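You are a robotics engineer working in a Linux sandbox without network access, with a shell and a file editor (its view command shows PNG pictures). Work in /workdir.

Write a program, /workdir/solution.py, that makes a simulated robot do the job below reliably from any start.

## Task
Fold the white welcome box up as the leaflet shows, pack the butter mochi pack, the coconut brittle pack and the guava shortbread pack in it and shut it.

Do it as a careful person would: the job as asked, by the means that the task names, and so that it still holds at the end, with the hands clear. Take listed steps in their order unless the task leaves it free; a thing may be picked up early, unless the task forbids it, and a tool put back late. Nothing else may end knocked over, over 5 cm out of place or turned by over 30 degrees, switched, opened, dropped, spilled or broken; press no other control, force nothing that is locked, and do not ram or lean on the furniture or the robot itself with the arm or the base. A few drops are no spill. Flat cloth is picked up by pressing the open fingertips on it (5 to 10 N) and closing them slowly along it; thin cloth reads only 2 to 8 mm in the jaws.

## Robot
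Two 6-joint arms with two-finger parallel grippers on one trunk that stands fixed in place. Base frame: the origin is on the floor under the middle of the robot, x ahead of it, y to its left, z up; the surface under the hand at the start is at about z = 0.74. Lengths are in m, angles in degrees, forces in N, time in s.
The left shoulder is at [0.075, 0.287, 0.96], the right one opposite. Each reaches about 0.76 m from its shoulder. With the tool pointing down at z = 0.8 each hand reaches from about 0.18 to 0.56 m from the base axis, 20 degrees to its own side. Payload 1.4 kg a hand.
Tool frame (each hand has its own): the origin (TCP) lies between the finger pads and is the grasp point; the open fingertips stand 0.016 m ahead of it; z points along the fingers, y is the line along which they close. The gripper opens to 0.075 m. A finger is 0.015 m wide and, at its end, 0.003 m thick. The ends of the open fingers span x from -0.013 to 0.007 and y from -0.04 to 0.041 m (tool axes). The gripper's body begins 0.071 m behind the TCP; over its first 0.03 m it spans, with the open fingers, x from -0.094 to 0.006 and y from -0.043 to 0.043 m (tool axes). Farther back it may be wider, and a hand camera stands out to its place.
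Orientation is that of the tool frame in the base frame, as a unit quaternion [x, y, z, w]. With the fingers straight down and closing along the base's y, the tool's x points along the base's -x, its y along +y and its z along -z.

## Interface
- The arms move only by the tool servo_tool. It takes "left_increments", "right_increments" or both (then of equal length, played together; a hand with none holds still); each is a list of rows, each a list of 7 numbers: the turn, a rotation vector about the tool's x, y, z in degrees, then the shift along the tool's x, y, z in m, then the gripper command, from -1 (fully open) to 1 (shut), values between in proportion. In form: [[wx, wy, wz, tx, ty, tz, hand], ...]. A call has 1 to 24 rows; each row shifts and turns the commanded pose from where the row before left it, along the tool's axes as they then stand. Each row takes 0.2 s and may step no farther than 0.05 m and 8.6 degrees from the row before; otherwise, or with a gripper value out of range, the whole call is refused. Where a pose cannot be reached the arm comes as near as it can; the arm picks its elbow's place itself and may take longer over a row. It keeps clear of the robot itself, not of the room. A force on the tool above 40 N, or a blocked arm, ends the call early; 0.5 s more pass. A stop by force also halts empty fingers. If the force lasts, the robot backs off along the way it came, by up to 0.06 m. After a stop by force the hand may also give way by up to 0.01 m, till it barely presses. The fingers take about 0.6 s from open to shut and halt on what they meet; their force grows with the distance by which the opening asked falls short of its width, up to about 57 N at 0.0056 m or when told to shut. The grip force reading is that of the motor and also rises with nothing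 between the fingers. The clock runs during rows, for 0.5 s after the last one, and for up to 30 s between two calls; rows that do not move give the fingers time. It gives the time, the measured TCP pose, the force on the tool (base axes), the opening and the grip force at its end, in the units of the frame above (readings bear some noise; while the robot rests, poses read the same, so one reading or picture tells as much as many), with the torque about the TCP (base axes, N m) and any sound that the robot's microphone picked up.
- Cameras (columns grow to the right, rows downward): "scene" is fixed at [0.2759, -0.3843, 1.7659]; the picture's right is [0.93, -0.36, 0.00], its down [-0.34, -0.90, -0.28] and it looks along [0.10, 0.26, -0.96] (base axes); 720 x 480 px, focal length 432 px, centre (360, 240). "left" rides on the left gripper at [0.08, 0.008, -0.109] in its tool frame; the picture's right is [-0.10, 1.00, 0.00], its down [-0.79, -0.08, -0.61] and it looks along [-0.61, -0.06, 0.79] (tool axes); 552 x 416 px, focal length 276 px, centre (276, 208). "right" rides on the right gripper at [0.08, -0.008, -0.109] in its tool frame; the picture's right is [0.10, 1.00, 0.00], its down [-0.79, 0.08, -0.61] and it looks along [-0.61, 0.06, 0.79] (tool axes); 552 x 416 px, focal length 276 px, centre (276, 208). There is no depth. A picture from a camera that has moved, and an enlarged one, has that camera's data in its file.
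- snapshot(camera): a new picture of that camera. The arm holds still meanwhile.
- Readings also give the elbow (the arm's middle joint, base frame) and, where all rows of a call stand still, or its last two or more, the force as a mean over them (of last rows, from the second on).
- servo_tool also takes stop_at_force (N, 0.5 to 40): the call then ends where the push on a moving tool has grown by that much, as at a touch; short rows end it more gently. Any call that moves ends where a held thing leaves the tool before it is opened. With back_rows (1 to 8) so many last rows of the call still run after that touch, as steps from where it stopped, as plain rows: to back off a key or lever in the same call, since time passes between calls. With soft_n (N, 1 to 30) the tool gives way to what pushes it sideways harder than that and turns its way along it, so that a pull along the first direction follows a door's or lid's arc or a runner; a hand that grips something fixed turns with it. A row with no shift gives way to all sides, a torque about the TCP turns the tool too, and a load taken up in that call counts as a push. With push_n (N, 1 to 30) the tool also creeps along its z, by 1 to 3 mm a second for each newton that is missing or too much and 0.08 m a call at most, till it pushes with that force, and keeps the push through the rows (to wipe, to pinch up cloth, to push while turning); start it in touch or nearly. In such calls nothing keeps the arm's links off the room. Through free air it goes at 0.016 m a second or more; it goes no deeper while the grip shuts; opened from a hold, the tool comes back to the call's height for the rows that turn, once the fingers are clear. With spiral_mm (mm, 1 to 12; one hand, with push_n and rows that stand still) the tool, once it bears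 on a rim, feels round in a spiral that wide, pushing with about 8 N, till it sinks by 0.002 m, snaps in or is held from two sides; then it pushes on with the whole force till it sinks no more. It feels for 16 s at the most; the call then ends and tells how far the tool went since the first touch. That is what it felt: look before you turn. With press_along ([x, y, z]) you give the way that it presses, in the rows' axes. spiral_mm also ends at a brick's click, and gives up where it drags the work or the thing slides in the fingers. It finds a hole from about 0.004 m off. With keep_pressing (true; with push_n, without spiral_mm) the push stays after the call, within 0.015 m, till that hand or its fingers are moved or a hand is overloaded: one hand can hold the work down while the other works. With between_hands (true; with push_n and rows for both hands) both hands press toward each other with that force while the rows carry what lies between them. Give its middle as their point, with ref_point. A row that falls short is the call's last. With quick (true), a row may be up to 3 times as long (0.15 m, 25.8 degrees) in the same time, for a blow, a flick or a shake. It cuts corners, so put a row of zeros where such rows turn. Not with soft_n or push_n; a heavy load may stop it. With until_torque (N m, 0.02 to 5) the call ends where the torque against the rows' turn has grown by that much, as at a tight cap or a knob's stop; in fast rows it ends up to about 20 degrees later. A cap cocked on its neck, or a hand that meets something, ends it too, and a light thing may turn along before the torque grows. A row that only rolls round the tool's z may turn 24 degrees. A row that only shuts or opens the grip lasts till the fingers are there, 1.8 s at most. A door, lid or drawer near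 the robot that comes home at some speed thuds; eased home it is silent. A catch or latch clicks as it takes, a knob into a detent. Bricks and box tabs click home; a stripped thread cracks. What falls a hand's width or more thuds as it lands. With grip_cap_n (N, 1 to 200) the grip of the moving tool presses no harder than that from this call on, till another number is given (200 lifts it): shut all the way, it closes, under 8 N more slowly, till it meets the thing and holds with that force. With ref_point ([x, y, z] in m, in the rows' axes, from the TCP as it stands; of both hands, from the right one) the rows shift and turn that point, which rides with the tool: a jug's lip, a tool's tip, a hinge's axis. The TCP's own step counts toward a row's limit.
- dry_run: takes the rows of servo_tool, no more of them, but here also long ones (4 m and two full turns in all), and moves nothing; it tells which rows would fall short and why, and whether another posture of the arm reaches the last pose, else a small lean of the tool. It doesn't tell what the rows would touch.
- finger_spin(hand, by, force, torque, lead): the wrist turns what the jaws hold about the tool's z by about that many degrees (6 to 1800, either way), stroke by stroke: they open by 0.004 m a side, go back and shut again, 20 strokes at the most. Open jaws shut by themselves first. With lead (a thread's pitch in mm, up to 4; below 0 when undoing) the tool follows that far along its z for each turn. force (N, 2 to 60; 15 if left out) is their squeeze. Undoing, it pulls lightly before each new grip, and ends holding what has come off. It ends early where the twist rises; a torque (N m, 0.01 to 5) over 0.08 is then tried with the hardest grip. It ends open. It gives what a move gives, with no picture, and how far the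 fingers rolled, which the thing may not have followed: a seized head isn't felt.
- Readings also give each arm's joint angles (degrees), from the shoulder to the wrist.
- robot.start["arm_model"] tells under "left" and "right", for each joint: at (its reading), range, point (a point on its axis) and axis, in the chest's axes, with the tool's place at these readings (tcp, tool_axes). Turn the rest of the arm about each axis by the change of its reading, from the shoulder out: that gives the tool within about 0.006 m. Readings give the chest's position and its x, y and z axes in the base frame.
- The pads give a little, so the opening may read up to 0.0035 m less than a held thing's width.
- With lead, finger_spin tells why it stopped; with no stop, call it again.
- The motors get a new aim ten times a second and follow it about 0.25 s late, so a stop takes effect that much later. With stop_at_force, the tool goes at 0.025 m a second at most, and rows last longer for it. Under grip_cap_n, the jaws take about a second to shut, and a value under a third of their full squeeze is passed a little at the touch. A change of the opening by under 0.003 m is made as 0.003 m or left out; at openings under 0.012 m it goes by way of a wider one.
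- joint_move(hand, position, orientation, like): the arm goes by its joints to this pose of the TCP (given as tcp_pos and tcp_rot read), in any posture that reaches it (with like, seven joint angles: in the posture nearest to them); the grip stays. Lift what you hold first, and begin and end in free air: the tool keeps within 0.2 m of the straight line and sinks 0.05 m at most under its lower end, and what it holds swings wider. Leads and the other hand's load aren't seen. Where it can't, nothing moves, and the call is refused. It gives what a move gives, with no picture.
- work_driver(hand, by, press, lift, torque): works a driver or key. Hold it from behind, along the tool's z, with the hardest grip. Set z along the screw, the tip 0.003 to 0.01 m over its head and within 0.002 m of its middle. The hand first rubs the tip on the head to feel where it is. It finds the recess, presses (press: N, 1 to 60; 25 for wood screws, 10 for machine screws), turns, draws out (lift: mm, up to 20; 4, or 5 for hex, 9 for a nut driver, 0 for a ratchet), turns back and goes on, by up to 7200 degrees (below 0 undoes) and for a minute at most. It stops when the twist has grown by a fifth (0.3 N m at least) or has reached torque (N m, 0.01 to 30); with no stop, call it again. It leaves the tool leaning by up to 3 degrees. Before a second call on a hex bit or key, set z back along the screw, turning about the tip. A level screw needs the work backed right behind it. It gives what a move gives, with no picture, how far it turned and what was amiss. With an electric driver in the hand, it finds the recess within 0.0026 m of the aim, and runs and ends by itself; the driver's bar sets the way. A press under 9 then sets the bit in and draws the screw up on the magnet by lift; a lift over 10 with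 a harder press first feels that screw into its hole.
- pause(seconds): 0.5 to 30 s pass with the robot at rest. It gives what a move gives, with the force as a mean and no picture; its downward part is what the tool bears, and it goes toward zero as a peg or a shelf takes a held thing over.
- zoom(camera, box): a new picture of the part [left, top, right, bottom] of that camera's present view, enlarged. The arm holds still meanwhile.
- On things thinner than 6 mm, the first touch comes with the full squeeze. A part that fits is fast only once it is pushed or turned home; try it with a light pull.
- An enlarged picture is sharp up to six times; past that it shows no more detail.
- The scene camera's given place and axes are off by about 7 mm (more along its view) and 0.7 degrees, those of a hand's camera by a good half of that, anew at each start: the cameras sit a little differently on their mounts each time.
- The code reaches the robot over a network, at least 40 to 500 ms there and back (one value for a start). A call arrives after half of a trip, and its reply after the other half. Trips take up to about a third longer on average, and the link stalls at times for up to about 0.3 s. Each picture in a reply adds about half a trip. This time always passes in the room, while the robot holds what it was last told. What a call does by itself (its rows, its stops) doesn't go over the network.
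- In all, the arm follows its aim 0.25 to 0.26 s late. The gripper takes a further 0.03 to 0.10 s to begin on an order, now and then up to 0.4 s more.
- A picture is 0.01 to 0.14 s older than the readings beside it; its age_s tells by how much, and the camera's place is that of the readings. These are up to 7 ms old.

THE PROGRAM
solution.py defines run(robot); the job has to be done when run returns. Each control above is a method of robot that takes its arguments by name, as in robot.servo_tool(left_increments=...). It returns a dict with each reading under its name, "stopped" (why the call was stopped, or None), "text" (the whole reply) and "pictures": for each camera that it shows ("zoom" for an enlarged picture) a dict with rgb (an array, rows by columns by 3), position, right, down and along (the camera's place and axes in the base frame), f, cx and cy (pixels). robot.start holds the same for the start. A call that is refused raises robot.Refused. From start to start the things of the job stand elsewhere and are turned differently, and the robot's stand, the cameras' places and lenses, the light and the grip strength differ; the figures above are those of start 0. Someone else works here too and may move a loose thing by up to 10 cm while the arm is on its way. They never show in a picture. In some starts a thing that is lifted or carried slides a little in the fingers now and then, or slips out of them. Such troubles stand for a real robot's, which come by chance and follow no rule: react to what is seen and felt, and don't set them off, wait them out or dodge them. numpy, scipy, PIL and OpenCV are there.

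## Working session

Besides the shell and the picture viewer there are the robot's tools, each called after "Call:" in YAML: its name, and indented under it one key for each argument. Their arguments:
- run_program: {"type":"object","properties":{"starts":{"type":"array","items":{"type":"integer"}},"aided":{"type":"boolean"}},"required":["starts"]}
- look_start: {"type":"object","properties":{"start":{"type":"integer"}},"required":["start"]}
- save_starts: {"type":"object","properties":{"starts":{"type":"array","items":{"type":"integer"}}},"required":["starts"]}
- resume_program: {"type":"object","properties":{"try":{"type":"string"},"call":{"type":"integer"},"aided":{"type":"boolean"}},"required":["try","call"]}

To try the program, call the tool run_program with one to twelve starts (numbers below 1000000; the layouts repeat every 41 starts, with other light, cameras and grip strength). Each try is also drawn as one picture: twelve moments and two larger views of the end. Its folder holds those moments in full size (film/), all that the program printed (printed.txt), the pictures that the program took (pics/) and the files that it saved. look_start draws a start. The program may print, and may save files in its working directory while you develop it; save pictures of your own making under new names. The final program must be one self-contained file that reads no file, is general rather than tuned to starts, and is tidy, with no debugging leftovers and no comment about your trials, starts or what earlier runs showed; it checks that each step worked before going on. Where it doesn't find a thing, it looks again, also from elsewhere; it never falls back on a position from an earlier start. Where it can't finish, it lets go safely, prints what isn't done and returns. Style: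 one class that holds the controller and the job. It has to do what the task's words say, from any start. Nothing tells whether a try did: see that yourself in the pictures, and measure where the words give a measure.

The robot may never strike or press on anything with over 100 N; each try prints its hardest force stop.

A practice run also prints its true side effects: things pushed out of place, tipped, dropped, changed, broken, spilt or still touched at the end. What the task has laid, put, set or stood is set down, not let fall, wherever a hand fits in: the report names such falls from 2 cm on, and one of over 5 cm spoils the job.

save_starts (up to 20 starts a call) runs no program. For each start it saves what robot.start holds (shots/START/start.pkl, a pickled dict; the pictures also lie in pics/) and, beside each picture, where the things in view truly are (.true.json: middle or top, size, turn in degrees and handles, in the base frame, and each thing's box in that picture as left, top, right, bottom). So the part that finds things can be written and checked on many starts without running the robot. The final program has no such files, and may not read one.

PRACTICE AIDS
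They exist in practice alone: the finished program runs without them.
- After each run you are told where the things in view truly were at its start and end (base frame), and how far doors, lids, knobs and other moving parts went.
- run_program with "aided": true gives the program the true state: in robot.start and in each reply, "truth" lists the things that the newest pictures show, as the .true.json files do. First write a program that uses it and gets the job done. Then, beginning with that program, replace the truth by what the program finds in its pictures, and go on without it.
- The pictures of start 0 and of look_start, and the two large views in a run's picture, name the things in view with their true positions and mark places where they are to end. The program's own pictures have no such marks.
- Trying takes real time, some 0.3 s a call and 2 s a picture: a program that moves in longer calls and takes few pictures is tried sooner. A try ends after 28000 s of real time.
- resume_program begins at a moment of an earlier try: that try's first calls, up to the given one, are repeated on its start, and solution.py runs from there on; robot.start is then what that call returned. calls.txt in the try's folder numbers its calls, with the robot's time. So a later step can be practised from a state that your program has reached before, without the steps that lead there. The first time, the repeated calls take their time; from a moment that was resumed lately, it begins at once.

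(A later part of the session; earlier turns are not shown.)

```bash
cd /workdir/dev; cat arms.py
```

```text
from eyes import *

# What may be amiss in an arm, as mean and spread: the joints' zeros (degrees), their sag (degrees per N m),
# and the shift (mm) and turn (degrees) of its camera on the mount.
FLAW_MEAN = np.r_[np.zeros(6), 0, 0.05, 0.12, 0.2, 0.6, 0, np.zeros(6)]
FLAW_SPREAD = np.r_[[1.5] * 6, 0.01, 0.03, 0.06, 0.2, 0.3, 0.01, [3] * 3, [0.35] * 3]
LEVEL = (0, 0)
FLAT = np.r_[10, 10, 4, [0.01] * len(CREASES)]


class Arms:
    def __init__(self, robot):
        self.robot = robot
        self.reading = robot.start
        chest = np.array(robot.start["chest position"])
        self.arms, self.flaws, self.mounts = {}, {}, {}
        for hand in HANDS:
            model = robot.start["arm_model"][hand]
            axes = np.array(model["axis"])[JOINTS]
            self.arms[hand] = dict(
                at=np.radians(np.array(model["at"])[JOINTS]),
                range=np.radians(np.array(model["range"])[JOINTS]),
                point=np.array(model["point"])[JOINTS] + chest,
                axis=axes / np.linalg.norm(axes, axis=1)[:, None],
                tcp=np.array(model["tcp"]) + chest,
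                rot=Rotation.from_matrix(np.array(model["tool_axes"]).T).as_matrix())
            self.flaws[hand] = FLAW_MEAN.copy()
            view, (p, rot) = make_view(robot.start["pictures"][hand], True), self.read(hand)
            self.mounts[hand] = rot.T @ (view["eye"] - p / MM), rot.T @ view["rot"]
        self.sent = {hand: self.read(hand) for hand in HANDS}
        self.command = {hand: self.pose(hand) for hand in HANDS}
        self.opening = {hand: 75.0 for hand in HANDS}
        self.shape = np.r_[450.0, -150.0, 180.0, np.zeros(len(CREASES))]
        self.heard = ""
        self.depth = 0.605
        self.places = {}
        self.row = 0.0
        self.holder = None

    # ---------------------------------------------------------------- the arms

    def read(self, hand):
        return (np.array(self.reading[hand + "_tcp_pos"]),
                Rotation.from_quat(self.reading[hand + "_tcp_rot"]).as_matrix())

    def pose(self, hand):
        """Where the tool truly is."""
        (p, rot), (shift, twist) = self.read(hand), self.error(hand, self.joints(hand))
        return p + shift, twist @ rot

    def joints(self, hand):
        return np.radians(np.array(self.reading[hand + "_joint angles"])[JOINTS])

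    def width(self, hand):
        return self.reading[hand + "_grip_width"] / MM

    def force(self, hand):
        return np.array(self.reading[hand + "_force"])

    def shoulder(self, hand):
        return self.arms[hand]["point"][0] * [1, 1, 0]

    def forward(self, hand, q):
        """Place and orientation of the tool, and a point on each joint's axis with that axis."""
        arm = self.arms[hand]
        rot, shift, points, axes = np.eye(3), np.zeros(3), [], []
        for point, axis, angle in zip(arm["point"], arm["axis"], q - arm["at"]):
            points.append(rot @ point + shift)
            axes.append(rot @ axis)
            rot = rot @ cv2.Rodrigues(axis * angle)[0]
            shift = points[-1] - rot @ point
        return rot @ arm["tcp"] + shift, rot @ arm["rot"], np.array(points), np.array(axes)

    def error(self, hand, q, flaws=None):
        """The shift and the turn from where the tool is read to where it is, at these joint angles."""
        flaws = self.flaws[hand] if flaws is None else flaws
        p, rot, points, axes = self.forward(hand, q)
        masses = [(1, 1.0, (points[1] + points[2]) / 2), (2, 1.3, 0.7 * points[2] + 0.3 * points[3]),
                  (3, 0.4, points[3]), (4, 0.4, points[4]), (5, 0.8, p - 0.1 * rot[:, 2])]
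        torque = sum(9.8 * mass * np.sum(np.cross(UP, at - points) * axes, 1) * (np.arange(6) <= joint)
                     for joint, mass, at in masses)
        true, true_rot, _, _ = self.forward(hand, q + np.radians(flaws[:6] + flaws[6:12] * torque))
        return true - p, true_rot @ rot.T

    def inverse(self, hand, p, rot, q=None):
        """Joint angles for a pose, and how far inside their ranges they are (below 0: out of reach)."""
        arm = self.arms[hand]
        low, high = arm["range"].T
        offset = np.radians(self.flaws[hand][:6])
        if q is None:
            out = p - 0.2 * rot[:, 2] - self.shoulder(hand)
            q = np.r_[np.arctan2(out[1], out[0]), np.radians([30, 100, 60, 90, 0])]
            q[0] *= np.sign(arm["axis"][0, 2])
            _, now_rot, _, axes = self.forward(hand, q)
            twist = now_rot.T @ rot
            q[5] = np.arctan2(twist[1, 0] - twist[0, 1], twist[0, 0] + twist[1, 1]) * (axes[5] @ now_rot[:, 2])
        for _ in range(30):
            now, now_rot, points, axes = self.forward(hand, q + offset)
            error = np.r_[p - now, 0.2 * np.radians(spin_of(rot @ now_rot.T))]
            if np.linalg.norm(error) < 1e-4:
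                return q, min(np.degrees(np.minimum(q - low, high - q).min()), (self.depth - points[4, 0]) / MM / 2)
            jacobian = np.vstack([np.cross(axes, now - points).T, 0.2 * axes.T])
            step = jacobian.T @ np.linalg.solve(jacobian @ jacobian.T + 1e-4 * np.eye(6), error)
            q = np.clip(q + step * min(1, 0.4 / np.abs(step).max()), low, high)
        return q, -np.linalg.norm(error) / MM

    def room(self, hand, poses):
        """The least margin of the joints along these poses, in degrees."""
        q, least = None, 180
        for pose in poses:
            q, margin = self.inverse(hand, pose[0], pose[1], q)
            least = min(least, margin)
        return least

    def within_reach(self, hand, p, rot, seed=None):
        """The place nearest to p, toward the shoulder, that the tool can take, with its joint angles."""
        back = unit((self.shoulder(hand) - p) * [1, 1, 0])
        for nearer in np.arange(0, 0.12, 0.012):
            q, margin = self.inverse(hand, p + back * nearer, rot, seed)
            if margin > 3:
                return p + back * nearer, q
        return p, self.inverse(hand, p, rot, seed)[0]

    def eased(self, hand, tip, rot, margin=8, most=64):
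        """This orientation, pointed away from the shoulder as far as the arm needs to bring the fingertips there."""
        axis, best = np.cross(tip - self.shoulder(hand), UP), (-np.inf, rot)
        for more in range(0, most, 4):
            tilted = turn(axis, more) @ rot
            spare = self.inverse(hand, tip - tilted[:, 2] * TIP, tilted)[1]
            if spare > best[0]:
                best = spare + 1, tilted
            if spare > margin:
                break
        return best[1]

    def bearing(self, hand, p, rot, force, at=None):
        """The command that makes the soft arm push with this force while the tool is at (p, rot)."""
        q, _ = self.inverse(hand, p, rot, self.joints(hand))
        now, now_rot, points, axes = self.forward(hand, q)
        at = p + rot[:, 2] * TIP if at is None else at
        torque = np.cross(axes, at + now - p - points) @ force
        bent, bent_rot, _, _ = self.forward(hand, q + torque * (1 / STIFFNESS + np.radians(self.flaws[hand][6:12])))
        return p + bent - now, bent_rot @ now_rot.T @ rot

    def rows(self, hand, way, step, sweep, count):
        """The rows that take the tool through these true poses, each with the opening to have on the way there."""
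        p0, rot0 = self.sent[hand]
        q, rows = self.joints(hand), []
        for p, rot, *opening in way:
            self.command[hand] = p, rot
            if opening:
                self.opening[hand] = float(np.clip(opening[0], 0, 75))
            q, _ = self.inverse(hand, p, rot, q)
            shift, twist = self.error(hand, q)
            p, rot = p - shift, twist.T @ rot
            angles = spin_of(rot0.T @ rot)
            n = int(max(count, np.ceil(np.linalg.norm(p - p0) / step), np.ceil(np.linalg.norm(angles) / sweep)))
            for i in range(n):
                here = rot0 @ spin(angles * i / n)
                rows.append([float(v) for v in (*angles / n, *here.T @ (p - p0) / n, 1 - self.opening[hand] / 37.5)])
            p0, rot0 = p, rot
        self.sent[hand] = p0, rot0
        return rows

    def move(self, hand, way, step=0.03, sweep=7.0, count=1, **options):
        """Runs a hand through a list of (place, orientation[, opening]); False if it fell short."""
        rows = self.rows(hand, way, step, sweep, count)
        for first in range(0, len(rows), 24):
            self.reading = self.robot.servo_tool(**{hand + "_increments": rows[first:first + 24]}, **options)
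            self.heard += "".join(line for line in self.reading["text"].splitlines() if "heard" in line)
            if self.reading["stopped"] or hand + " hand out of reach" in self.reading["text"]:
                self.regain(hand)
                return False
        return True

    def regain(self, stopped):
        """A call that ends early leaves the hands commanded to where they are: one that held the box presses again."""
        for hand in HANDS:
            if hand == stopped or self.force(hand)[2] < 14:
                self.sent[hand], self.command[hand] = self.read(hand), self.pose(hand)
                if hand == self.holder != stopped:
                    self.bear_down(hand)

    def bear_down(self, hand):
        """Holds the box down with a hand that touches it."""
        self.holder = None
        p, rot = self.pose(hand)[0], self.command[hand][1]
        self.move(hand, [self.bearing(hand, p + UP * 2 * MM, rot, -23 * UP)], count=3)
        self.holder = hand

    def shift(self, hand, by, **options):
        p, rot = self.command[hand]
        return self.move(hand, [(p + by, rot)], **options)

    def jaws(self, hand, opening, **options):
        return self.move(hand, [(*self.command[hand], opening)], **options)

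    def wait(self, seconds):
        self.reading = self.robot.pause(seconds=seconds)

    def follow(self, hand, way, tries=1, limit=14, sink=3, most=np.inf, **options):
        """Goes through the poses one by one and makes up for the soft arm's lag; False if it is borne up too hard."""
        lag = self.command[hand][0] - self.pose(hand)[0]
        for p, rot, *opening in way:
            for _ in range(tries):
                lag = np.clip(lag / MM, [-limit, -limit, -sink], [limit, limit, 12]) * MM
                self.move(hand, [(p + lag, rot, *opening)], **{"step": 0.012, **options})
                miss = p - self.pose(hand)[0]
                lag += 0.9 * miss
                if np.linalg.norm(miss) < 1.5 * MM:
                    break
            self.trace(None, miss, hand)
            if self.force(hand)[2] > most:
                return False
        return True

    def raised(self, hand, p, rot, height):
        """The pose over this one with the fingertips at that height or more, and its joint angles."""
        tip = p + rot[:, 2] * TIP
        tip[2] = max(tip[2], height)
        rot = self.eased(hand, tip, rot, 7, 32)
        p, q = self.within_reach(hand, tip - rot[:, 2] * TIP, rot)
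        return p, rot, q

    def travel(self, hand, p, rot, opening, height=0.845):
        """Goes up to a free height, across with the wrist turning the way it can, and down to the pose."""
        for _ in range(3):
            p0, rot0 = self.pose(hand)
            self.sent[hand] = self.sent[hand] if np.linalg.norm(self.command[hand][0] - p0) < 0.03 else self.read(hand)
            start, start_rot, q0 = self.raised(hand, p0, rot0, height)
            end, end_rot, q1 = self.raised(hand, p, rot, height)
            n = int(max(1, np.ceil(np.degrees(np.abs(q1 - q0).max()) / 12)))
            way = [(start, start_rot)]
            for s in np.arange(1, n) / n:
                between = self.raised(hand, start + s * (end - start), self.forward(hand, q0 + s * (q1 - q0))[1], 0)
                way.append((*between[:2], opening))
            way.append((end, end_rot, opening))
            shares = np.minimum(np.array([26, 14, 6, 0]) * MM / (np.linalg.norm(end - p) + 1e-6), 1)
            way += [(p + s * (end - p), rot @ spin(s * spin_of(rot.T @ end_rot))) for s in shares]
            if self.move(hand, way, step=0.035, sweep=8, grip_cap_n=200):
                return True
        return False

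    def touch(self, hand, depth=16, step=1.2):
        """Lowers the hand till it bears on something; gives the TCP's height at the first touch."""
        for _ in range(int(depth / step)):
            self.shift(hand, -UP * step * MM)
            if self.force(hand)[2] > 8:
                return self.pose(hand)[0][2] + 0.2 * MM * (self.force(hand)[2] - 3)
        raise RuntimeError("the %s hand found nothing under it" % hand)

    def lift(self, hand, by=60):
        """Takes the load off a pressing hand where it stands, then raises it."""
        p, rot = self.pose(hand)
        self.holder = None if hand == self.holder else self.holder
        top, _ = self.within_reach(hand, p + UP * by * MM, rot, self.joints(hand))
        self.move(hand, [(p + UP * 2 * MM, rot), (p + UP * 8 * MM, rot), (top, rot)], count=2)

    def park(self, hand, height=0.845):
        side = 1 if hand == "left" else -1
        self.travel(hand, np.array([0.25, side * 0.42, 0.97]), frame(-UP, np.array([-1.0, -side * 0.5, 0])), 75, height)

    # ---------------------------------------------------------------- the box's frame

    def axes(self):
        return turn(UP, self.shape[2])

    def at(self, x, y, z=0.0):
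        """A point of the box's frame (mm) in the base frame."""
        return UP * TABLE + (np.r_[self.shape[:2], 0] + self.axes() @ [x, y, z]) * MM

    def along(self, x, y, z=0.0):
        return self.axes() @ unit([x, y, z])

    def angle(self, name):
        return self.shape[2 + PANELS.index(name)]

    def bent(self, angles):
        """The present shape with these creases at other angles."""
        shape = self.shape.copy()
        for name, angle in angles.items():
            shape[2 + PANELS.index(name)] = angle
        return shape

    def panel(self, name, angle=None):
        """A panel's crease point and its unit vectors: to the free edge, along the crease, out of its inner face."""
        _, point, outward, _ = CREASES[name]
        rot, shift = (part[PANELS.index(name)] for part in layout(self.bent({} if angle is None else {name: angle})))
        out = rot @ [*outward, 0]
        return (rot @ [*point, CARD / 2] + shift) * MM, out, np.cross(out, rot[:, 2]), rot[:, 2]

    # ---------------------------------------------------------------- seeing

    def camera(self, hand, tool, q, flaws):
        """Place (mm) and axes of a hand's camera, and the true TCP, from the tool's pose as it is read."""
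        shift, twist = self.error(hand, q, flaws)
        p, rot = (tool[0] + shift) / MM, twist @ tool[1]
        eye, axes = self.mounts[hand]
        return dict(eye=p + rot @ (eye + flaws[12:15]), rot=rot @ spin(flaws[15:]) @ axes, pivot=p)

    def view(self, hand):
        view = make_view(self.robot.snapshot(camera=hand)["pictures"][hand], True)
        eye, axes = self.mounts[hand]
        rot = view["rot"] @ axes.T
        view.update(hand=hand, tool=((view["eye"] - rot @ eye) * MM, rot), q=self.joints(hand),
                    spread=[0.3, 0.3, 1.2, 0.3, 0.3, 0.2])
        return {**view, **self.camera(hand, view["tool"], view["q"], self.flaws[hand])}

    def overview(self, middle, size):
        """The scene camera's enlarged view of the table around this point, this far to each side."""
        whole = make_view(self.robot.start["pictures"]["scene"], False)
        corners = pixels(whole, np.array([middle / MM + [x * size[0], y * size[1], 0] for x in (-1, 1) for y in (-1, 1)]))
        frame_size = np.array(whole["blind"].shape[::-1])
        half = frame_size * min(0.5, np.max(np.ptp(corners, axis=0) / frame_size) / 2)
        centre = np.clip((corners.max(0) + corners.min(0)) / 2, half, frame_size - half)
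        reply = self.robot.zoom(camera="scene", box=[int(v) for v in (*centre - half, *centre + half)])
        view = make_view(reply["pictures"]["zoom"], False)
        return {**view, "pivot": view["eye"], "spread": [0.1, 0.1, 8, 0.01, 0.01, 0.01]}

    def locate(self, view, tries, spread, panels=None, enough=0.62):
        """The shape that fits a view best, the view put right, and the share of the box's rims that it bears out.

        Each try is a tilt of the camera and a search (reach, swing, gap); they end once the share is enough."""
        best = -np.inf, self.shape.copy(), view, 0
        for tilt, *area in tries:
            tilted = displaced(view, np.r_[0, 0, 0, tilt, 0])
            for shape in search(tilted, self.shape, *area, panels) if area else [self.shape]:
                shape, seen, _ = refine(tilted, shape, spread, panels=panels)
                good, total = agreement(seen, shape, panels)
                if good - 0.4 * total > best[0]:
                    best = good - 0.4 * total, shape, seen, good / (total + 8)
            if best[3] > enough:
                break
        return best[1:]

    def find_blank(self):
        for hand in HANDS:
            self.park(hand)
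        view = self.overview(np.array([0.45, -0.2, TABLE]), (280, 480))
        self.shape, _, share = self.locate(view, [(LEVEL, (160, 240), 54, 8)], FLAT)
        self.depth = max(self.depth, self.shape[0] * MM + 0.12)
        self.note("blank", self.shape[:3], share)
        if share < 0.6:
            raise RuntimeError("the flat box is not to be seen")

    def fit(self, view, loose):
        """The box's shape in a view, the view put right and the share of rims borne out, leaving out loose creases."""
        spread = np.r_[(2, 2, 0.7) if self.holder else (10, 10, 4), np.where(self.shape[3:] > 5, 2.5, 1)]
        tries = [(LEVEL,), (LEVEL, 30, 10, 5), (LEVEL, 128, 36, 8)][:1 if self.holder else 3]
        return self.locate(view, tries, spread, ~carried(loose))

    def glance(self, hand, *loose, least=0.58):
        """Takes the box's shape from the hand's picture if that shows it plainly, and gives the picture."""
        shape, seen, share = self.fit(self.view(hand), loose)
        if share > least:
            self.shape = shape
            return seen

    def look(self, hand, *loose):
        """Finds the box in the hand's picture, if need be from higher up and from other sides."""
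        seen, side = self.glance(hand, *loose), 1 if hand == "right" else -1
        for x, roll, least in ((0, 0, 0.55), (60, 50, 0.5), (0, -40, 0.45)):
            if not seen:
                rot = frame(-UP, turn(UP, side * roll) @ [-1, 0, 0])
                self.hover(hand, self.at(x, side * 100, 210), rot, self.opening[hand], 0.93)
                seen = self.glance(hand, *loose, least=least)
        if not seen:
            raise RuntimeError("the box is not to be made out")
        return seen

    def measure(self, hand, spots, ranges, height=215):
        """Looks down from over these spots (x, y, roll) and finds the angles of creases, each within its range.

        One view alone is misled by a panel that it sees square on or edge-on."""
        sights, index = [], [2 + PANELS.index(name) for name in ranges]
        for x, y, roll in spots:
            self.hover(hand, self.at(x, y, height), frame(-UP, self.along(cos(roll), sin(roll))), 75,
                       TABLE + (105 if height < 250 else 250) * MM)
            sights.append((self.look(hand, *ranges), self.shape.copy()))

        def merit(angles):
            merits = []
            for seen, shape in sights:
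                shape[index] = angles
                good, total = agreement(seen, shape, carried(ranges))
                merits.append((good - 0.4 * total) * min(1, 0.2 + max(breadth(seen, shape, name) for name in ranges) / 14))
            return sum(merits)

        self.shape[index] = max(itertools.product(*(range(*limits) for limits in ranges.values())), key=merit)

    def hover(self, hand, p, rot, opening, height=0.845):
        self.travel(hand, *self.raised(hand, p, rot, height)[:2], opening, height)

    def approach(self, hand, target, opening, height=0.845):
        """Goes over the pose that target() gives, looks at the box from there, and goes down to where it then is."""
        for _ in range(0 if self.holder else 4):
            p, rot = target()[:2]
            self.hover(hand, p, rot, opening, height)
            self.look(hand)
            if np.linalg.norm(target()[0] - p) < 20 * MM:
                break
        p, rot = target()[:2]
        heights = [up * MM for up in (55, 45, 30, 15, 0) if not up or self.room(hand, [(p + UP * up * MM, rot)]) > 4]
        self.travel(hand, p + UP * heights[0], rot, opening, height)
        self.follow(hand, [(p + UP * up, rot) for up in heights[1:]])

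    def calibrate(self):
        """Looks at the flat blank with both hands from several postures, and finds what is amiss in the arms."""
        sights, tips = [], {}
        stations = {"right": [(40, 0, 110, 0, 0, 90), (0, -40, 60, 0, 0, 45), (60, -40, 170, -35, -20, 45),
                              (120, 200, 110, -35, 0, 45), (120, 40, 60, 0, 25, -45), (0, -40, 60, 20, 0, -45),
                              (60, -60, 110, -30, -15, -90), (120, 160, 60, -15, 25, -90)],
                    "left": [(60, -60, 110, 10, 10, 0), (120, -20, 110, -15, -15, 0), (170, -60, 60, 45, 25, 45),
                             (0, -40, 60, 45, -20, 45), (-40, -80, 60, -15, 25, 45), (170, -200, 170, -20, 25, 0),
                             (0, -200, 110, 45, 0, -90), (120, -40, 150, -15, 25, -90)]}
        for hand, spots in stations.items():
            lights = []
            for x, y, z, lean, pitch, roll in spots:
                upright = frame(-UP, turn(UP, roll) @ [-1, 0, 0])
                rot = self.eased(hand, self.at(x, y, z), spin([-lean, -pitch, 0]) @ upright)
                if self.inverse(hand, self.at(x, y, z), rot)[1] < 3:
                    continue
                self.travel(hand, self.at(x, y, z) - rot[:, 2] * TIP, rot, 75)
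                view = self.view(hand)
                lights.append(view["light"])
                view["spread"] = [0.3, 0.3, 8, 2.5, 2.5, 0.3]
                tilts = [LEVEL] + [(3 * cos(a), 3 * sin(a)) for a in range(0, 360, 60)]
                shape, seen, _ = self.locate(view, [(tilt, 54, 9, 6) for tilt in tilts], FLAT, enough=0.8)
                shape, seen, information = refine({**seen, "spread": [8, 8, 8, 3, 3, 3]}, shape, FLAT * 1e-4)
                good, total = agreement(seen, shape)
                self.note(hand, "%.2f %.2f %d" % (0, good / max(total, 1), total), shape[:3] - self.shape[:3])
                if good > 0.8 * total > 50:
                    scatter = np.linalg.inv(information[-6:, -6:]) + np.diag([0.5] * 3 + [0.1] * 3) ** 2
                    sights.append((seen, shape, np.linalg.inv(np.linalg.cholesky(scatter))))
                    tips[hand] = {**view, "light": np.percentile(lights, 70, axis=0)}
                    self.adjust(sights, tips if len(lights) > 2 else {})
            self.park(hand)
            if sum(seen["hand"] == hand for seen, _, _ in sights) < 3:
                raise RuntimeError("the %s hand's camera cannot make out the box" % hand)

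    def adjust(self, sights, tips):
        """Fits the arms' flaws and the blank's pose to where the cameras saw themselves and the fingertips."""
        corners = np.array([[5.5, -39.5, TIP / MM], [5.5, 39.5, TIP / MM]])

        def tip_pixels(hand, flaws):
            eye, axes = self.mounts[hand]
            return pixels({**tips[hand], "eye": eye + flaws[12:15], "rot": spin(flaws[15:]) @ axes}, corners)

        seen_tips = {hand: [fingertip(tips[hand]["light"], near) for near in tip_pixels(hand, FLAW_MEAN)] for hand in tips}

        def misfits(x):
            flaws = dict(zip(HANDS, x[3:].reshape(2, -1)))
            parts = [(x[:3] - self.shape[:3]) / [30, 30, 3]] + [(f - FLAW_MEAN) / FLAW_SPREAD for f in flaws.values()]
            parts += [np.ravel(tip_pixels(hand, flaws[hand]) - seen_tips[hand]) for hand in tips]
            for seen, shape, whiten in sights:
                camera = self.camera(seen["hand"], seen["tool"], seen["q"], flaws[seen["hand"]])
                rot = turn(UP, shape[2] - x[2])
                eye = rot @ (camera["eye"] - [*x[:2], 0]) + [*shape[:2], 0]
                twist = rot @ camera["rot"] @ seen["rot"].T
                parts.append(whiten @ np.r_[eye + twist @ (seen["pivot"] - seen["eye"]) - seen["pivot"], spin_of(twist)])
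            return np.concatenate(parts)

        fit = least_squares(misfits, np.r_[self.shape[:3], np.ravel([self.flaws[hand] for hand in HANDS])],
                            loss="soft_l1", f_scale=2, max_nfev=12)
        self.shape[:3] = fit.x[:3]
        self.flaws = dict(zip(HANDS, fit.x[3:].reshape(2, -1)))
        self.command = {hand: self.pose(hand) for hand in HANDS}
        self.fitted = fit

    def note(self, *words):
        pass

    def trace(self, name, miss, hand="right"):
        pass
```

```bash
cd /workdir/dev; cat t_dry.py fake.py runner.py build.py; (timeout 280 python t_dry.py 7 | tail -c 600)
```

```text
from fake import *
import sys,time
class B(Box):
    seats=0
    def seat(s): s.heard='click'*s.seats; s.seats+=1; super().seat()
    def transfer(s,name,*plan): print(name[0],plan[0],plan[1],plan[2].round(),plan[3].round(),end=' | '); super().transfer(name,*plan)
import builtins,box; box.print=lambda *a:None
for n in map(int,sys.argv[1:]):
    j=dry(B,n); print('==',n,j.shape[:3]); t=time.time()
    for f in (j.fold_sides,j.square_sides,j.fold_ears,j.reach_under,j.roll_front,j.pack,j.fold_flap,j.fold_wings,j.shut):
        try: f()
        except RuntimeError as e: print('FAIL',e)
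        print(f.__name__,j.robot.n,'%.0fs'%(time.time()-t),end='; ')
    print()
"""Kinematic stand-in: checks rows and joint limits only."""
from box import *
from dbg import shot
import traceback
class Fake:
    class Refused(Exception): pass
    def __init__(s,n):
        s.start,s.T=shot(n); s.kin=Arms(s); s.r={k:v for k,v in s.start.items() if k!='pictures'}; s.r.update(stopped=None,text='')
        s.kin.reading=s.r; s.kin.depth=9; s.kin.flaws={h:np.zeros(18) for h in HANDS}; s.cmd={h:s.kin.read(h) for h in HANDS}; s.n=0; s.rows=0; s.floor=0.7425; s.least=42; s.path=[]
    def servo_tool(s,**kw):
        s.n+=1; s.r=dict(s.r,text='')
        for h in HANDS:
            rows=kw.get(h+'_increments')
            if not rows: continue
            assert len(rows)<=24; p,rot=s.cmd[h]; q=np.radians(np.array(s.r[h+'_joint angles'])[JOINTS]); s.rows+=len(rows)
            for i,row in enumerate(rows):
                assert np.linalg.norm(row[:3])<=8.6 and np.linalg.norm(row[3:6])<=0.05 and abs(row[6])<=1,row
                p=p+rot@row[3:6]; rot=rot@spin(row[:3]); q,m=s.kin.inverse(h,p,rot,q); s.path.append((h,p,rot,q))
                if m<1.0:
                    print('!!',h,'call',s.n,'row',i,'of',len(rows),'margin %.1f'%m,np.degrees(q).round(),p.round(3),[f.name for f in traceback.extract_stack()[-7:-2]][::-1])
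                    if m<-20: raise RuntimeError('far out of reach')
                    if m<-3: s.r['text']=h+' hand out of reach'; p,rot=s.kin.forward(h,q)[:2]; break
            s.cmd[h]=p,rot; ja=np.zeros(7); ja[JOINTS]=np.degrees(q); tip=(p+rot[:,2]*TIP)[2]
            s.r.update({h+'_tcp_pos':p,h+'_tcp_rot':Rotation.from_matrix(rot).as_quat(),h+'_joint angles':ja,h+'_force':[0,0,min(26,max(0,(s.floor-tip)*4000))],h+'_grip_width':max((1-row[6])*0.0375,min(s.least*MM,s.r[h+'_grip_width']))})
        return s.r
    def pause(s,seconds): return s.r
class Dry:
    def note(s,*w): pass
    def state(s,*w): pass
    def error(s,hand,q,flaws=None): return np.zeros(3),np.eye(3)
    def view(s,hand): pass
    at_ear=False
    def fold_ear(s,*a): s.at_ear=True; super().fold_ear(*a); s.at_ear=False
    def spot_packs(s,view):
        for k in PACKS:
            t=s.robot.T[k]; s.places.setdefault(k,np.r_[np.array(t["centre"][:2])/MM,t["yaw"]+90])
        return set(PACKS)
    def fit(s,view,loose): return s.shape,{1:1},1
    def measure(s,hand,spots,ranges,*a):
        import arms; arms.agreement=lambda *a:(0,0); arms.breadth=lambda *a:0; old=s.shape.copy(); super().measure(hand,spots,{k:(0,1) for k in ranges},*a); s.shape=old
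        for n in ranges:
            a=s.angle(n); s.shape=s.bent({n:(92 if s.at_ear else -30) if "ear" in n else 35 if n=="front wall" else (25 if a<5 else 55 if not s.again else 90) if n=="back wall" else (8 if a<5 else 44 if not s.again else [70,90][s.again-1]) if n=="lid" else 80 if 40<a<50 else 20 if a<9 else 45 if a<30 else 92})
        if "lid" in ranges and old[2+PANELS.index("lid")]>80: s.again+=1
    again=0
    def touch(s,hand,**k): return s.pose(hand)[0][2]-4*MM
def dry(cls,n):
    j=type('D',(Dry,cls),{})(Fake(n)); T=j.robot.T['box']; j.shape[:3]=*np.array(T['centre'][:2])/MM,T['yaw']%360
    j.depth=max(j.depth,j.shape[0]*MM+0.12)
    for h in HANDS: j.park(h)
    return j
from eyes import CREASES, PANELS, HANDS, wrap
import sys, pickle, glob, os, numpy as np
np.set_printoptions(precision=1,suppress=True,linewidth=200)
class Proxy:
    def __init__(s,r): s._r=r; s.n=0; s.start=r.start; s.Refused=r.Refused; s.truth={}; s.eat(r.start); s.last=''
    def eat(s,rep):
        for t in rep.get('truth',[]): s.truth[t['name'].replace('white welcome box','').strip() or 'box']=t
        if 't' in rep: s.t=rep['t']
    def __getattr__(s,k):
        f=getattr(s._r,k)
        def g(**kw):
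            s.n+=1; rep=f(**kw); s.eat(rep)
            for pic in rep.get('pictures',{}).values(): s.picture=np.array(pic['rgb'],'u1')
            ex=[l for l in rep.get('text','').split('\n') if k in ('servo_tool','pause') and not l.startswith(tuple(h+x for h in ('left','right') for x in ('_',' joints allow'))+('t:','chest','stops so'))]
            for l in ex:
                l=l.replace('hand out of reach, approached as far as the arm can','').replace('(1 is at the shoulder)','').replace('; the commanded pose is now the measured one','').replace('(the readings are from after the stop)','')
                if 'hardest press' in l: continue
                if l[-50:-30]!=s.last or 'stopped' in l or len(l)<60: print(' >>%d'%s.n,l[:100])
                s.last=l[-50:-30]
            return rep
        return g
def short(n): return ''.join(w[0] for w in n.split())
class Dev:
    verbose=True
    def note(s,*w):
        if isinstance(w[0],str) and w[0] in HANDS: print(w[1][5:9],end=' ')
        else: print('  ',*w,end='; ')
    def true(s,n): return s.robot.truth.get(n,{}).get('now',0.0)
    def trace(s,name,miss,hand='right'):
        if name is None:
            f=sys._getframe(2); c=f.f_code.co_name
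            name=f.f_locals['name'] if c in('bend_over','fold_ear') else 'wall top' if c in('reach_under','roll') else 'descent' if c=='transfer' else 'lid' if c in('raise_lid','swing_lid','tuck','press_lid') else None
        if not s.verbose or name is None: return
        if name=='descent': print('%.0f'%(1000*np.linalg.norm(miss[:2])),end='/'); return
        names={'wall top':('front wall','wall top','inner wall','right side','left side','right front ear','left front ear'),'lid':('back wall','lid','lid flap')}.get(name,(name,)+((CREASES[name][0],) if 'ear' in name else ()))
        a=','.join('%.0f'%s.true(n) for n in names)
        if miss is None: print('| rest',a,s.drift())
        elif isinstance(miss,np.ndarray): print('%s d%.0f F%.0f%s;'%(a,1000*np.linalg.norm(miss),s.force(hand)[2],s.drift()),end=' ')
        else: print('%d:%s/w%.0f/F%.0f%s'%(miss,a,s.width(hand),s.force(hand)[2],s.drift()),end=' ')
    def truepose(s):
        T=s.robot.truth; return np.r_[np.array(T['box']['centre'][:2])*1000,T['box']['yaw']%360]
    def drift(s):
        b=s.robot.truth['box']; now=np.r_[np.array(b['centre'][:2])*1000,b['yaw']%360]; d=now-getattr(s,'seen',now)
        if np.abs(d).max()<2 and hasattr(s,'seen'): return ''
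        s.seen=now; return '<%d,%d,%d>'%tuple(d.round())
    def state(s,tag=''):
        T=s.robot.truth; b=T['box']; s.drift()
        print(tag,'[%d] t%.0f'%(s.robot.n,s.robot.t),b['centre'][:2],b['yaw'],'tilt %d'%b['tilt'] if b['tilt'] else '',' '.join('%s=%.0f'%(short(n),t['now']) for n,t in sorted(T.items()) if abs(t.get('now',0))>1.5))
    cheat=False
    def trueshape(s):
        sh=s.shape.copy(); sh[:3]=s.truepose()
        for k,n in enumerate(CREASES):
            if n in s.robot.truth: sh[3+k]=s.true(n)
        return sh
    def fit(s,view,loose):
        prior=s.shape.copy(); out=super().fit(view,loose); shape,_,share=out
        if 'box' not in s.robot.truth: true=None; print('  look %.2f'%share,shape.round(),end=';')
        else:
            if s.peek or loose: s.robot.snapshot(camera='scene')
            true=s.trueshape(); d=shape-true; d[2]=wrap(d[2]); print(s.drift(),end='')
            print(' L%s%.0f(%.0f,%.0f,%.0f)'%(view.get('hand','s')[0],100*share,*d[:3]),*['%s=%.0f%+.0f'%(short(n),true[3+k],d[3+k]) for k,n in enumerate(CREASES) if abs(d[3+k])>7 and n not in loose],end=';')
        pickle.dump(dict(views=[{k:v for k,v in view.items() if k not in('light','blue','blind','rgb')}],prior=prior,loose=loose,true=true,found=shape.copy()),open('look%04d.pkl'%s.robot.n,'wb'))
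        return out
    peek=False
    def measure(s,hand,spots,ranges,*a):
        super().measure(hand,spots,ranges,*a)
        print(' M',*['%s=%.0f%+.0f'%(short(n),s.true(n),s.angle(n)-s.true(n)) for n in ranges],end=';')
    def spot_packs(s,view):
        seen=super().spot_packs(view)
        for n in seen:
            t=s.robot.truth.get(n); p=s.places[n]
            print(' P%s(%d,%d,%d)'%(n[0],*p[:2],p[2]%180)+('e(%d,%d,%d)'%(*(p[:2]-np.array(t['centre'][:2])*1000),(p[2]-t.get('yaw',0))%180-90) if t else ''),end='')
        return seen
    def view(s,hand):
        v=super().view(hand); v['raw']=s.robot.picture; return v
    def save(s,step):
        d={k:v for k,v in s.__dict__.items() if k!='robot'}; d['_n']=s.robot.n; d['_step']=step; d['_truth']=s.robot.truth
        pickle.dump(d,open('/workdir/ckpt/t%.1f_%s.pkl'%(s.robot.t,key(s.reading)),'wb'))
    def load(s):
        st=s.robot.start; ds=[pickle.load(open(f,'rb')) for f in sorted(glob.glob('/workdir/ckpt/t*.pkl'),key=os.path.getmtime)[::-1] if abs(float(f.split('/t')[-1].split('_')[0])-st['t'])<0.35]
        d=min(ds,key=lambda d:round(sum(np.abs(np.subtract(d['reading'][k],st[k])).sum() for k in ('right_tcp_pos','left_tcp_pos','chest position')),3))
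        s.robot.n=d.pop('_n'); step=d.pop('_step'); s.robot.truth={**d.pop('_truth'),**s.robot.truth}; s.__dict__.update(d); return step
def key(r): return '%d'%np.random.default_rng().integers(1e6)
def drive(cls,robot,until=None,first=None):
    import traceback
    out=sys.stdout; sys.stdout=open('log.txt','w',buffering=1); p=Proxy(robot); j=None; done=[]
    try:
        if robot.start['t']>0:
            j=cls.__new__(cls); j.robot=p; k=j.load(); names=[f.__name__ for f in j.steps()]
            k=names.index(first) if first else names.index(k)+1
        else: j=cls(p); k=0
        for f in j.steps()[k:]:
            f(); j.reading=p.pause(seconds=0.5); j.save(f.__name__); j.state('\n== '+f.__name__); done.append('%s@%d'%(f.__name__,p.n))
            if f.__name__==until: break
    except RuntimeError as e: print('FAIL',e); done.append('FAIL %s'%e)
    except Exception: done.append(traceback.format_exc()[-500:]); print(done[-1])
    sys.stdout=out; print(*done)
    if 'box' in p.truth: j.state()
    return j
import re,ast
eyes,arms,box=(open('/workdir/dev/%s.py'%n).read() for n in ('eyes','arms','box'))
a_top,a_cls=arms.split('class Arms:\n'); b_top,b_cls=box.split('class Box(Arms):\n')
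a_top=a_top.replace('from eyes import *\n\n',''); b_top=b_top.replace('from arms import *\n\n\n','')
a_cls=a_cls[:a_cls.index('    def note(self')]
head,rest=eyes.split('\n\n\n# -------------------------------------------------------------------- geometry',1)
src=(head+'\n\n'+a_top.rstrip()+'\n\n\n# -------------------------------------------------------------------- geometry'+rest.rstrip()
     +'\n\n\n# -------------------------------------------------------------------- the gripper\n\n'+b_top
     +'class BoxPacker:\n    """The controller for both arms, and the job. Places in the box\'s frame and openings are in mm, all else in m."""\n\n'
     +a_cls+'    # ---------------------------------------------------------------- folding\n\n'+b_cls.rstrip()
     +'\n\n\ndef run(robot):\n    BoxPacker(robot).work()\n')
src='\n'.join(l for l in src.split('\n') if not re.match(r'\s*(self\.(note|trace|state)\(|print\(\)|self\.fitted)',l) and not l.endswith('# dev'))
ast.parse(src); open('/workdir/dev/final.py','w').write(src); print(len(src.split('\n')),'lines; long:',[i+1 for i,l in enumerate(src.split('\n')) if len(l)>125])
== 7 [ 433. -182.  203.]
fold_sides 137 2s; square_sides 209 2s; fold_ears 288 3s; reach_under 309 3s; roll_front 466 4s; b left [0, 0, 0] [389. 157. 175.] [430. -32. 180.] | b right [0, 0, 0] [430. -32. 180.] [ 433. -147.  180.] | c left [12, 0, 0] [534. 199. 175.] [430. -32. 180.] | c right [0, 0, 0] [430. -32. 180.] [ 433. -196.  180.] | g left [24, 0, 0] [563.  99. 195.] [430. -32. 180.] | g right [10, 0, 0] [430. -32. 180.] [ 433. -241.  180.] | pack 581 12s; fold_flap 650 13s; fold_wings 833 16s; shut 965 18s; 
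```

Call:
run_program:
  starts: [1,4,7,8,10,12,13,14,15,16,17,19]
  aided: true

```text
start 1: the program ran to its end; ended at 2000 s after 1269 calls; force stops 0; side effects: none; picture: runs/093_start1/film.png
truly, at the start (base frame, m): white welcome box middle [0.462, -0.087, 0.741], turned 145.0 degrees; butter mochi pack middle [0.425, 0.216, 0.751], turned -94.0 degrees; white welcome box inside top [0.461, -0.088, 0.743], turned 145.0 degrees; coconut brittle pack middle [0.582, 0.191, 0.749], turned 171.0 degrees; guava shortbread pack middle [0.419, 0.141, 0.75], turned -91.0 degrees; white welcome box right front ear middle [0.438, 0.073, 0.741], turned to -0.0 degrees (shut 90.0, open 0.0); white welcome box right back ear middle [0.306, -0.119, 0.741], turned to 0.0 degrees (shut 90.0, open 0.0); white welcome box right side middle [0.371, -0.024, 0.741], turned to 0.0 degrees (shut 90.0, open 0.0); white welcome box right lid wing middle [0.249, -0.218, 0.741], turned to 0.0 degrees (shut 90.0, open 0.0); white welcome box back wall middle [0.397, -0.182, 0.741], turned to -0.0 degrees (shut 90.0, open 0.0); white welcome box wall top middle [0.544, 0.031, 0.741], turned to -0.0 degrees (shut 90.0, open 0.0); white welcome box inner wall middle [0.559, 0.053, 0.741], turned to 0.0 degrees (shut 90.0, open 0.0); white welcome box front wall middle [0.528, 0.008, 0.741], turned to -0.0 degrees (shut 90.0, open 0.0); white welcome box lid middle [0.334, -0.273, 0.741], turned to 0.0 degrees (shut 90.0, open 0.0); white welcome box left back ear middle [0.488, -0.245, 0.741], turned to 0.0 degrees (shut 90.0, open 0.0); white welcome box lid flap middle [0.274, -0.36, 0.741], turned to 0.0 degrees (shut 90.0, open 0.0)
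truly, at the end (base frame, m): white welcome box middle [0.462, -0.071, 0.741], turned -174.0 degrees; butter mochi pack middle [0.462, -0.028, 0.754], turned -85.0 degrees; white welcome box inside top [0.463, -0.073, 0.743], turned -174.0 degrees; coconut brittle pack middle [0.466, -0.077, 0.752], turned 94.0 degrees; guava shortbread pack middle [0.47, -0.125, 0.753], turned -85.0 degrees; white welcome box right back ear middle [0.412, -0.166, 0.766], turned to 89.4 degrees (shut 90.0, open 0.0); red syrup bottle middle [0.56, -0.565, 0.803], turned -94.0 degrees; white welcome box back wall middle [0.472, -0.164, 0.766], turned to 87.5 degrees (shut 90.0, open 0.0); white welcome box right lid wing middle [0.383, -0.084, 0.768], turned to 95.7 degrees (shut 90.0, open 0.0); white welcome box right side middle [0.376, -0.081, 0.766], turned to 89.6 degrees (shut 90.0, open 0.0); blue syrup bottle middle [0.56, -0.647, 0.803], turned -87.0 degrees; white welcome box left back ear middle [0.531, -0.153, 0.766], turned to 89.4 degrees (shut 90.0, open 0.0); white welcome box lid middle [0.463, -0.078, 0.786], turned to 94.4 degrees (shut 90.0, open 0.0)
truly, parts that move: white welcome box right front ear turns from 90 (shut) to 0 (open) degrees: -0 at the start, -73.5 to 155.6 on the way, 89.6 at the end; white welcome box right back ear turns from 90 (shut) to 0 (open) degrees: 0 at the start, -73.5 to 156.1 on the way, 89.4 at the end; white welcome box right side turns from 90 (shut) to 0 (open) degrees: 0 at the start, 0 to 159.3 on the way, 89.6 at the end; white welcome box right lid wing turns from 90 (shut) to 0 (open) degrees: 0 at the start, 0 to 165.1 on the way, 95.7 at the end; white welcome box back wall turns from 90 (shut) to 0 (open) degrees: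 -0 at the start, -0.8 to 90.5 on the way, 87.5 at the end; white welcome box wall top turns from 90 (shut) to 0 (open) degrees: -0 at the start, -0 to 98.4 on the way, 93.4 at the end; white welcome box inner wall turns from 90 (shut) to 0 (open) degrees: 0 at the start, 0 to 109.4 on the way, 85.8 at the end; white welcome box front wall turns from 90 (shut) to 0 (open) degrees: -0 at the start, -0 to 91 on the way, 89.4 at the end
find_blank@4 calibrate@37 fold_sides@310 square_sides@419 fold_ears@521 reach_under@548 roll_front@620 pack@736 fold_flap@813 fold_wings@1178 shut@1269
 [1269] t2000 [0.462, -0.071] -174.0  bw=88 fw=89 iw=86 lbe=89 lfe=90 llw=97 ls=90 l=94 lf=85 rbe=89 rfe=90 rlw=96 rs=90 wt=93

start 4: the program ran to its end; ended at 2070 s after 1424 calls; force stops 2, the hardest at 45 N; side effects: none; picture: runs/093_start4/film.png
truly, at the start (base frame, m): white welcome box middle [0.424, -0.199, 0.741], turned 158.0 degrees; butter mochi pack middle [0.304, 0.16, 0.751], turned 85.0 degrees; white welcome box inside top [0.424, -0.201, 0.743], turned 158.0 degrees; coconut brittle pack middle [0.478, 0.074, 0.749], turned -61.0 degrees; guava shortbread pack middle [0.333, 0.06, 0.75], turned -122.0 degrees; white welcome box right side middle [0.322, -0.157, 0.741], turned to 0.0 degrees (shut 90.0, open 0.0); white welcome box right back ear middle [0.279, -0.264, 0.741], turned to 0.0 degrees (shut 90.0, open 0.0); white welcome box back wall middle [0.381, -0.306, 0.741], turned to -0.0 degrees (shut 90.0, open 0.0); white welcome box right front ear middle [0.367, -0.049, 0.741], turned to -0.0 degrees (shut 90.0, open 0.0); white welcome box front wall middle [0.468, -0.092, 0.741], turned to -0.0 degrees (shut 90.0,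 open 0.0); white welcome box wall top middle [0.479, -0.067, 0.741], turned to -0.0 degrees (shut 90.0, open 0.0); white welcome box left side middle [0.527, -0.241, 0.741], turned to 0.0 degrees (shut 90.0, open 0.0); white welcome box inner wall middle [0.489, -0.042, 0.741], turned to 0.0 degrees (shut 90.0, open 0.0); white welcome box right lid wing middle [0.244, -0.374, 0.741], turned to 0.0 degrees (shut 90.0, open 0.0); white welcome box left back ear middle [0.483, -0.348, 0.741], turned to 0.0 degrees (shut 90.0, open 0.0); white welcome box lid middle [0.339, -0.409, 0.741], turned to 0.0 degrees (shut 90.0, open 0.0)
truly, at the end (base frame, m): white welcome box middle [0.428, -0.055, 0.741], turned -179.0 degrees; butter mochi pack middle [0.431, 0.002, 0.754], turned -89.0 degrees; white welcome box inside top [0.428, -0.056, 0.743], turned -179.0 degrees; coconut brittle pack middle [0.436, -0.04, 0.752], turned -89.0 degrees; guava shortbread pack middle [0.438, -0.081, 0.753], turned -89.0 degrees; white welcome box lid flap middle [0.43, -0.159, 0.933], turned to 67.8 degrees (shut 90.0, open 0.0); white welcome box lid middle [0.431, -0.185, 0.841], turned to 79.0 degrees (shut 90.0, open 0.0); white welcome box left lid wing middle [0.511, -0.165, 0.843], turned to 95.2 degrees (shut 90.0, open 0.0); white welcome box right lid wing middle [0.351, -0.168, 0.843], turned to 96.7 degrees (shut 90.0, open 0.0); white welcome box left back ear middle [0.49, -0.143, 0.766], turned to 86.6 degrees (shut 90.0, open 0.0); white welcome box back wall middle [0.43, -0.17, 0.748], turned to 16.0 degrees (shut 90.0, open 0.0); white welcome box right back ear middle [0.369, -0.138, 0.766], turned to 103.2 degrees (shut 90.0, open 0.0); white welcome box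 left side middle [0.515, -0.053, 0.766], turned to 89.0 degrees (shut 90.0, open 0.0); white welcome box right side middle [0.342, -0.056, 0.766], turned to 89.7 degrees (shut 90.0, open 0.0); white welcome box wall top middle [0.427, 0.034, 0.79], turned to 86.6 degrees (shut 90.0, open 0.0); white welcome box inner wall middle [0.427, 0.03, 0.766], turned to 92.5 degrees (shut 90.0, open 0.0)
truly, parts that move: white welcome box right side turns from 90 (shut) to 0 (open) degrees: 0 at the start, 0 to 160.3 on the way, 89.7 at the end; white welcome box right back ear turns from 90 (shut) to 0 (open) degrees: 0 at the start, -76.8 to 172 on the way, 103.2 at the end; white welcome box back wall turns from 90 (shut) to 0 (open) degrees: -0 at the start, -2.5 to 38.1 on the way, 16 at the end; white welcome box right front ear turns from 90 (shut) to 0 (open) degrees: -0 at the start, -76.9 to 152.9 on the way, 89.6 at the end; white welcome box front wall turns from 90 (shut) to 0 (open) degrees: -0 at the start, -0 to 90.7 on the way, 89.4 at the end; white welcome box wall top turns from 90 (shut) to 0 (open) degrees: -0 at the start, -0 to 97.6 on the way, 86.6 at the end; white welcome box left side turns from 90 (shut) to 0 (open) degrees: 0 at the start, 0 to 161.4 on the way, 89 at the end; white welcome box inner wall turns from 90 (shut) to 0 (open) degrees: 0 at the start, 0 to 109.7 on the way, 92.5 at the end
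find_blank@4 calibrate@42 fold_sides@346 square_sides@453 fold_ears@556 reach_under@583 roll_front@651 pack@757 fold_flap@834 fold_wings@1142 FAIL the box is not to be made out
 [1424] t2069 [0.428, -0.055] -179.0  bw=16 fw=89 iw=92 lbe=87 lfe=90 llw=95 ls=89 l=79 lf=68 rbe=103 rfe=90 rlw=97 rs=90 wt=87

start 7: the program ran to its end; ended at 2584 s after 1582 calls; force stops 1, the hardest at 47 N; side effects: none; picture: runs/093_start7/film.png
truly, at the start (base frame, m): white welcome box middle [0.433, -0.182, 0.741], turned -157.0 degrees; butter mochi pack middle [0.389, 0.157, 0.751], turned 85.0 degrees; white welcome box inside top [0.433, -0.183, 0.743], turned -157.0 degrees; coconut brittle pack middle [0.534, 0.199, 0.749], turned -95.0 degrees; guava shortbread pack middle [0.563, 0.099, 0.75], turned 105.0 degrees; white welcome box right front ear middle [0.285, -0.116, 0.741], turned to -0.0 degrees (shut 90.0, open 0.0); white welcome box front wall middle [0.388, -0.075, 0.741], turned to -0.0 degrees (shut 90.0, open 0.0); white welcome box wall top middle [0.377, -0.05, 0.741], turned to -0.0 degrees (shut 90.0, open 0.0); white welcome box right side middle [0.331, -0.225, 0.741], turned to 0.0 degrees (shut 90.0, open 0.0); white welcome box inner wall middle [0.367, -0.025, 0.741], turned to 0.0 degrees (shut 90.0, open 0.0); white welcome box left front ear middle [0.489, -0.03, 0.741], turned to -0.0 degrees (shut 90.0, open 0.0); white welcome box right back ear middle [0.376, -0.331, 0.741], turned to 0.0 degrees (shut 90.0, open 0.0); white welcome box left side middle [0.535, -0.139, 0.741], turned to 0.0 degrees (shut 90.0, open 0.0); white welcome box back wall middle [0.478, -0.288, 0.741], turned to -0.0 degrees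 (shut 90.0, open 0.0); white welcome box left back ear middle [0.579, -0.245, 0.741], turned to 0.0 degrees (shut 90.0, open 0.0); white welcome box right lid wing middle [0.429, -0.432, 0.741], turned to 0.0 degrees (shut 90.0, open 0.0)
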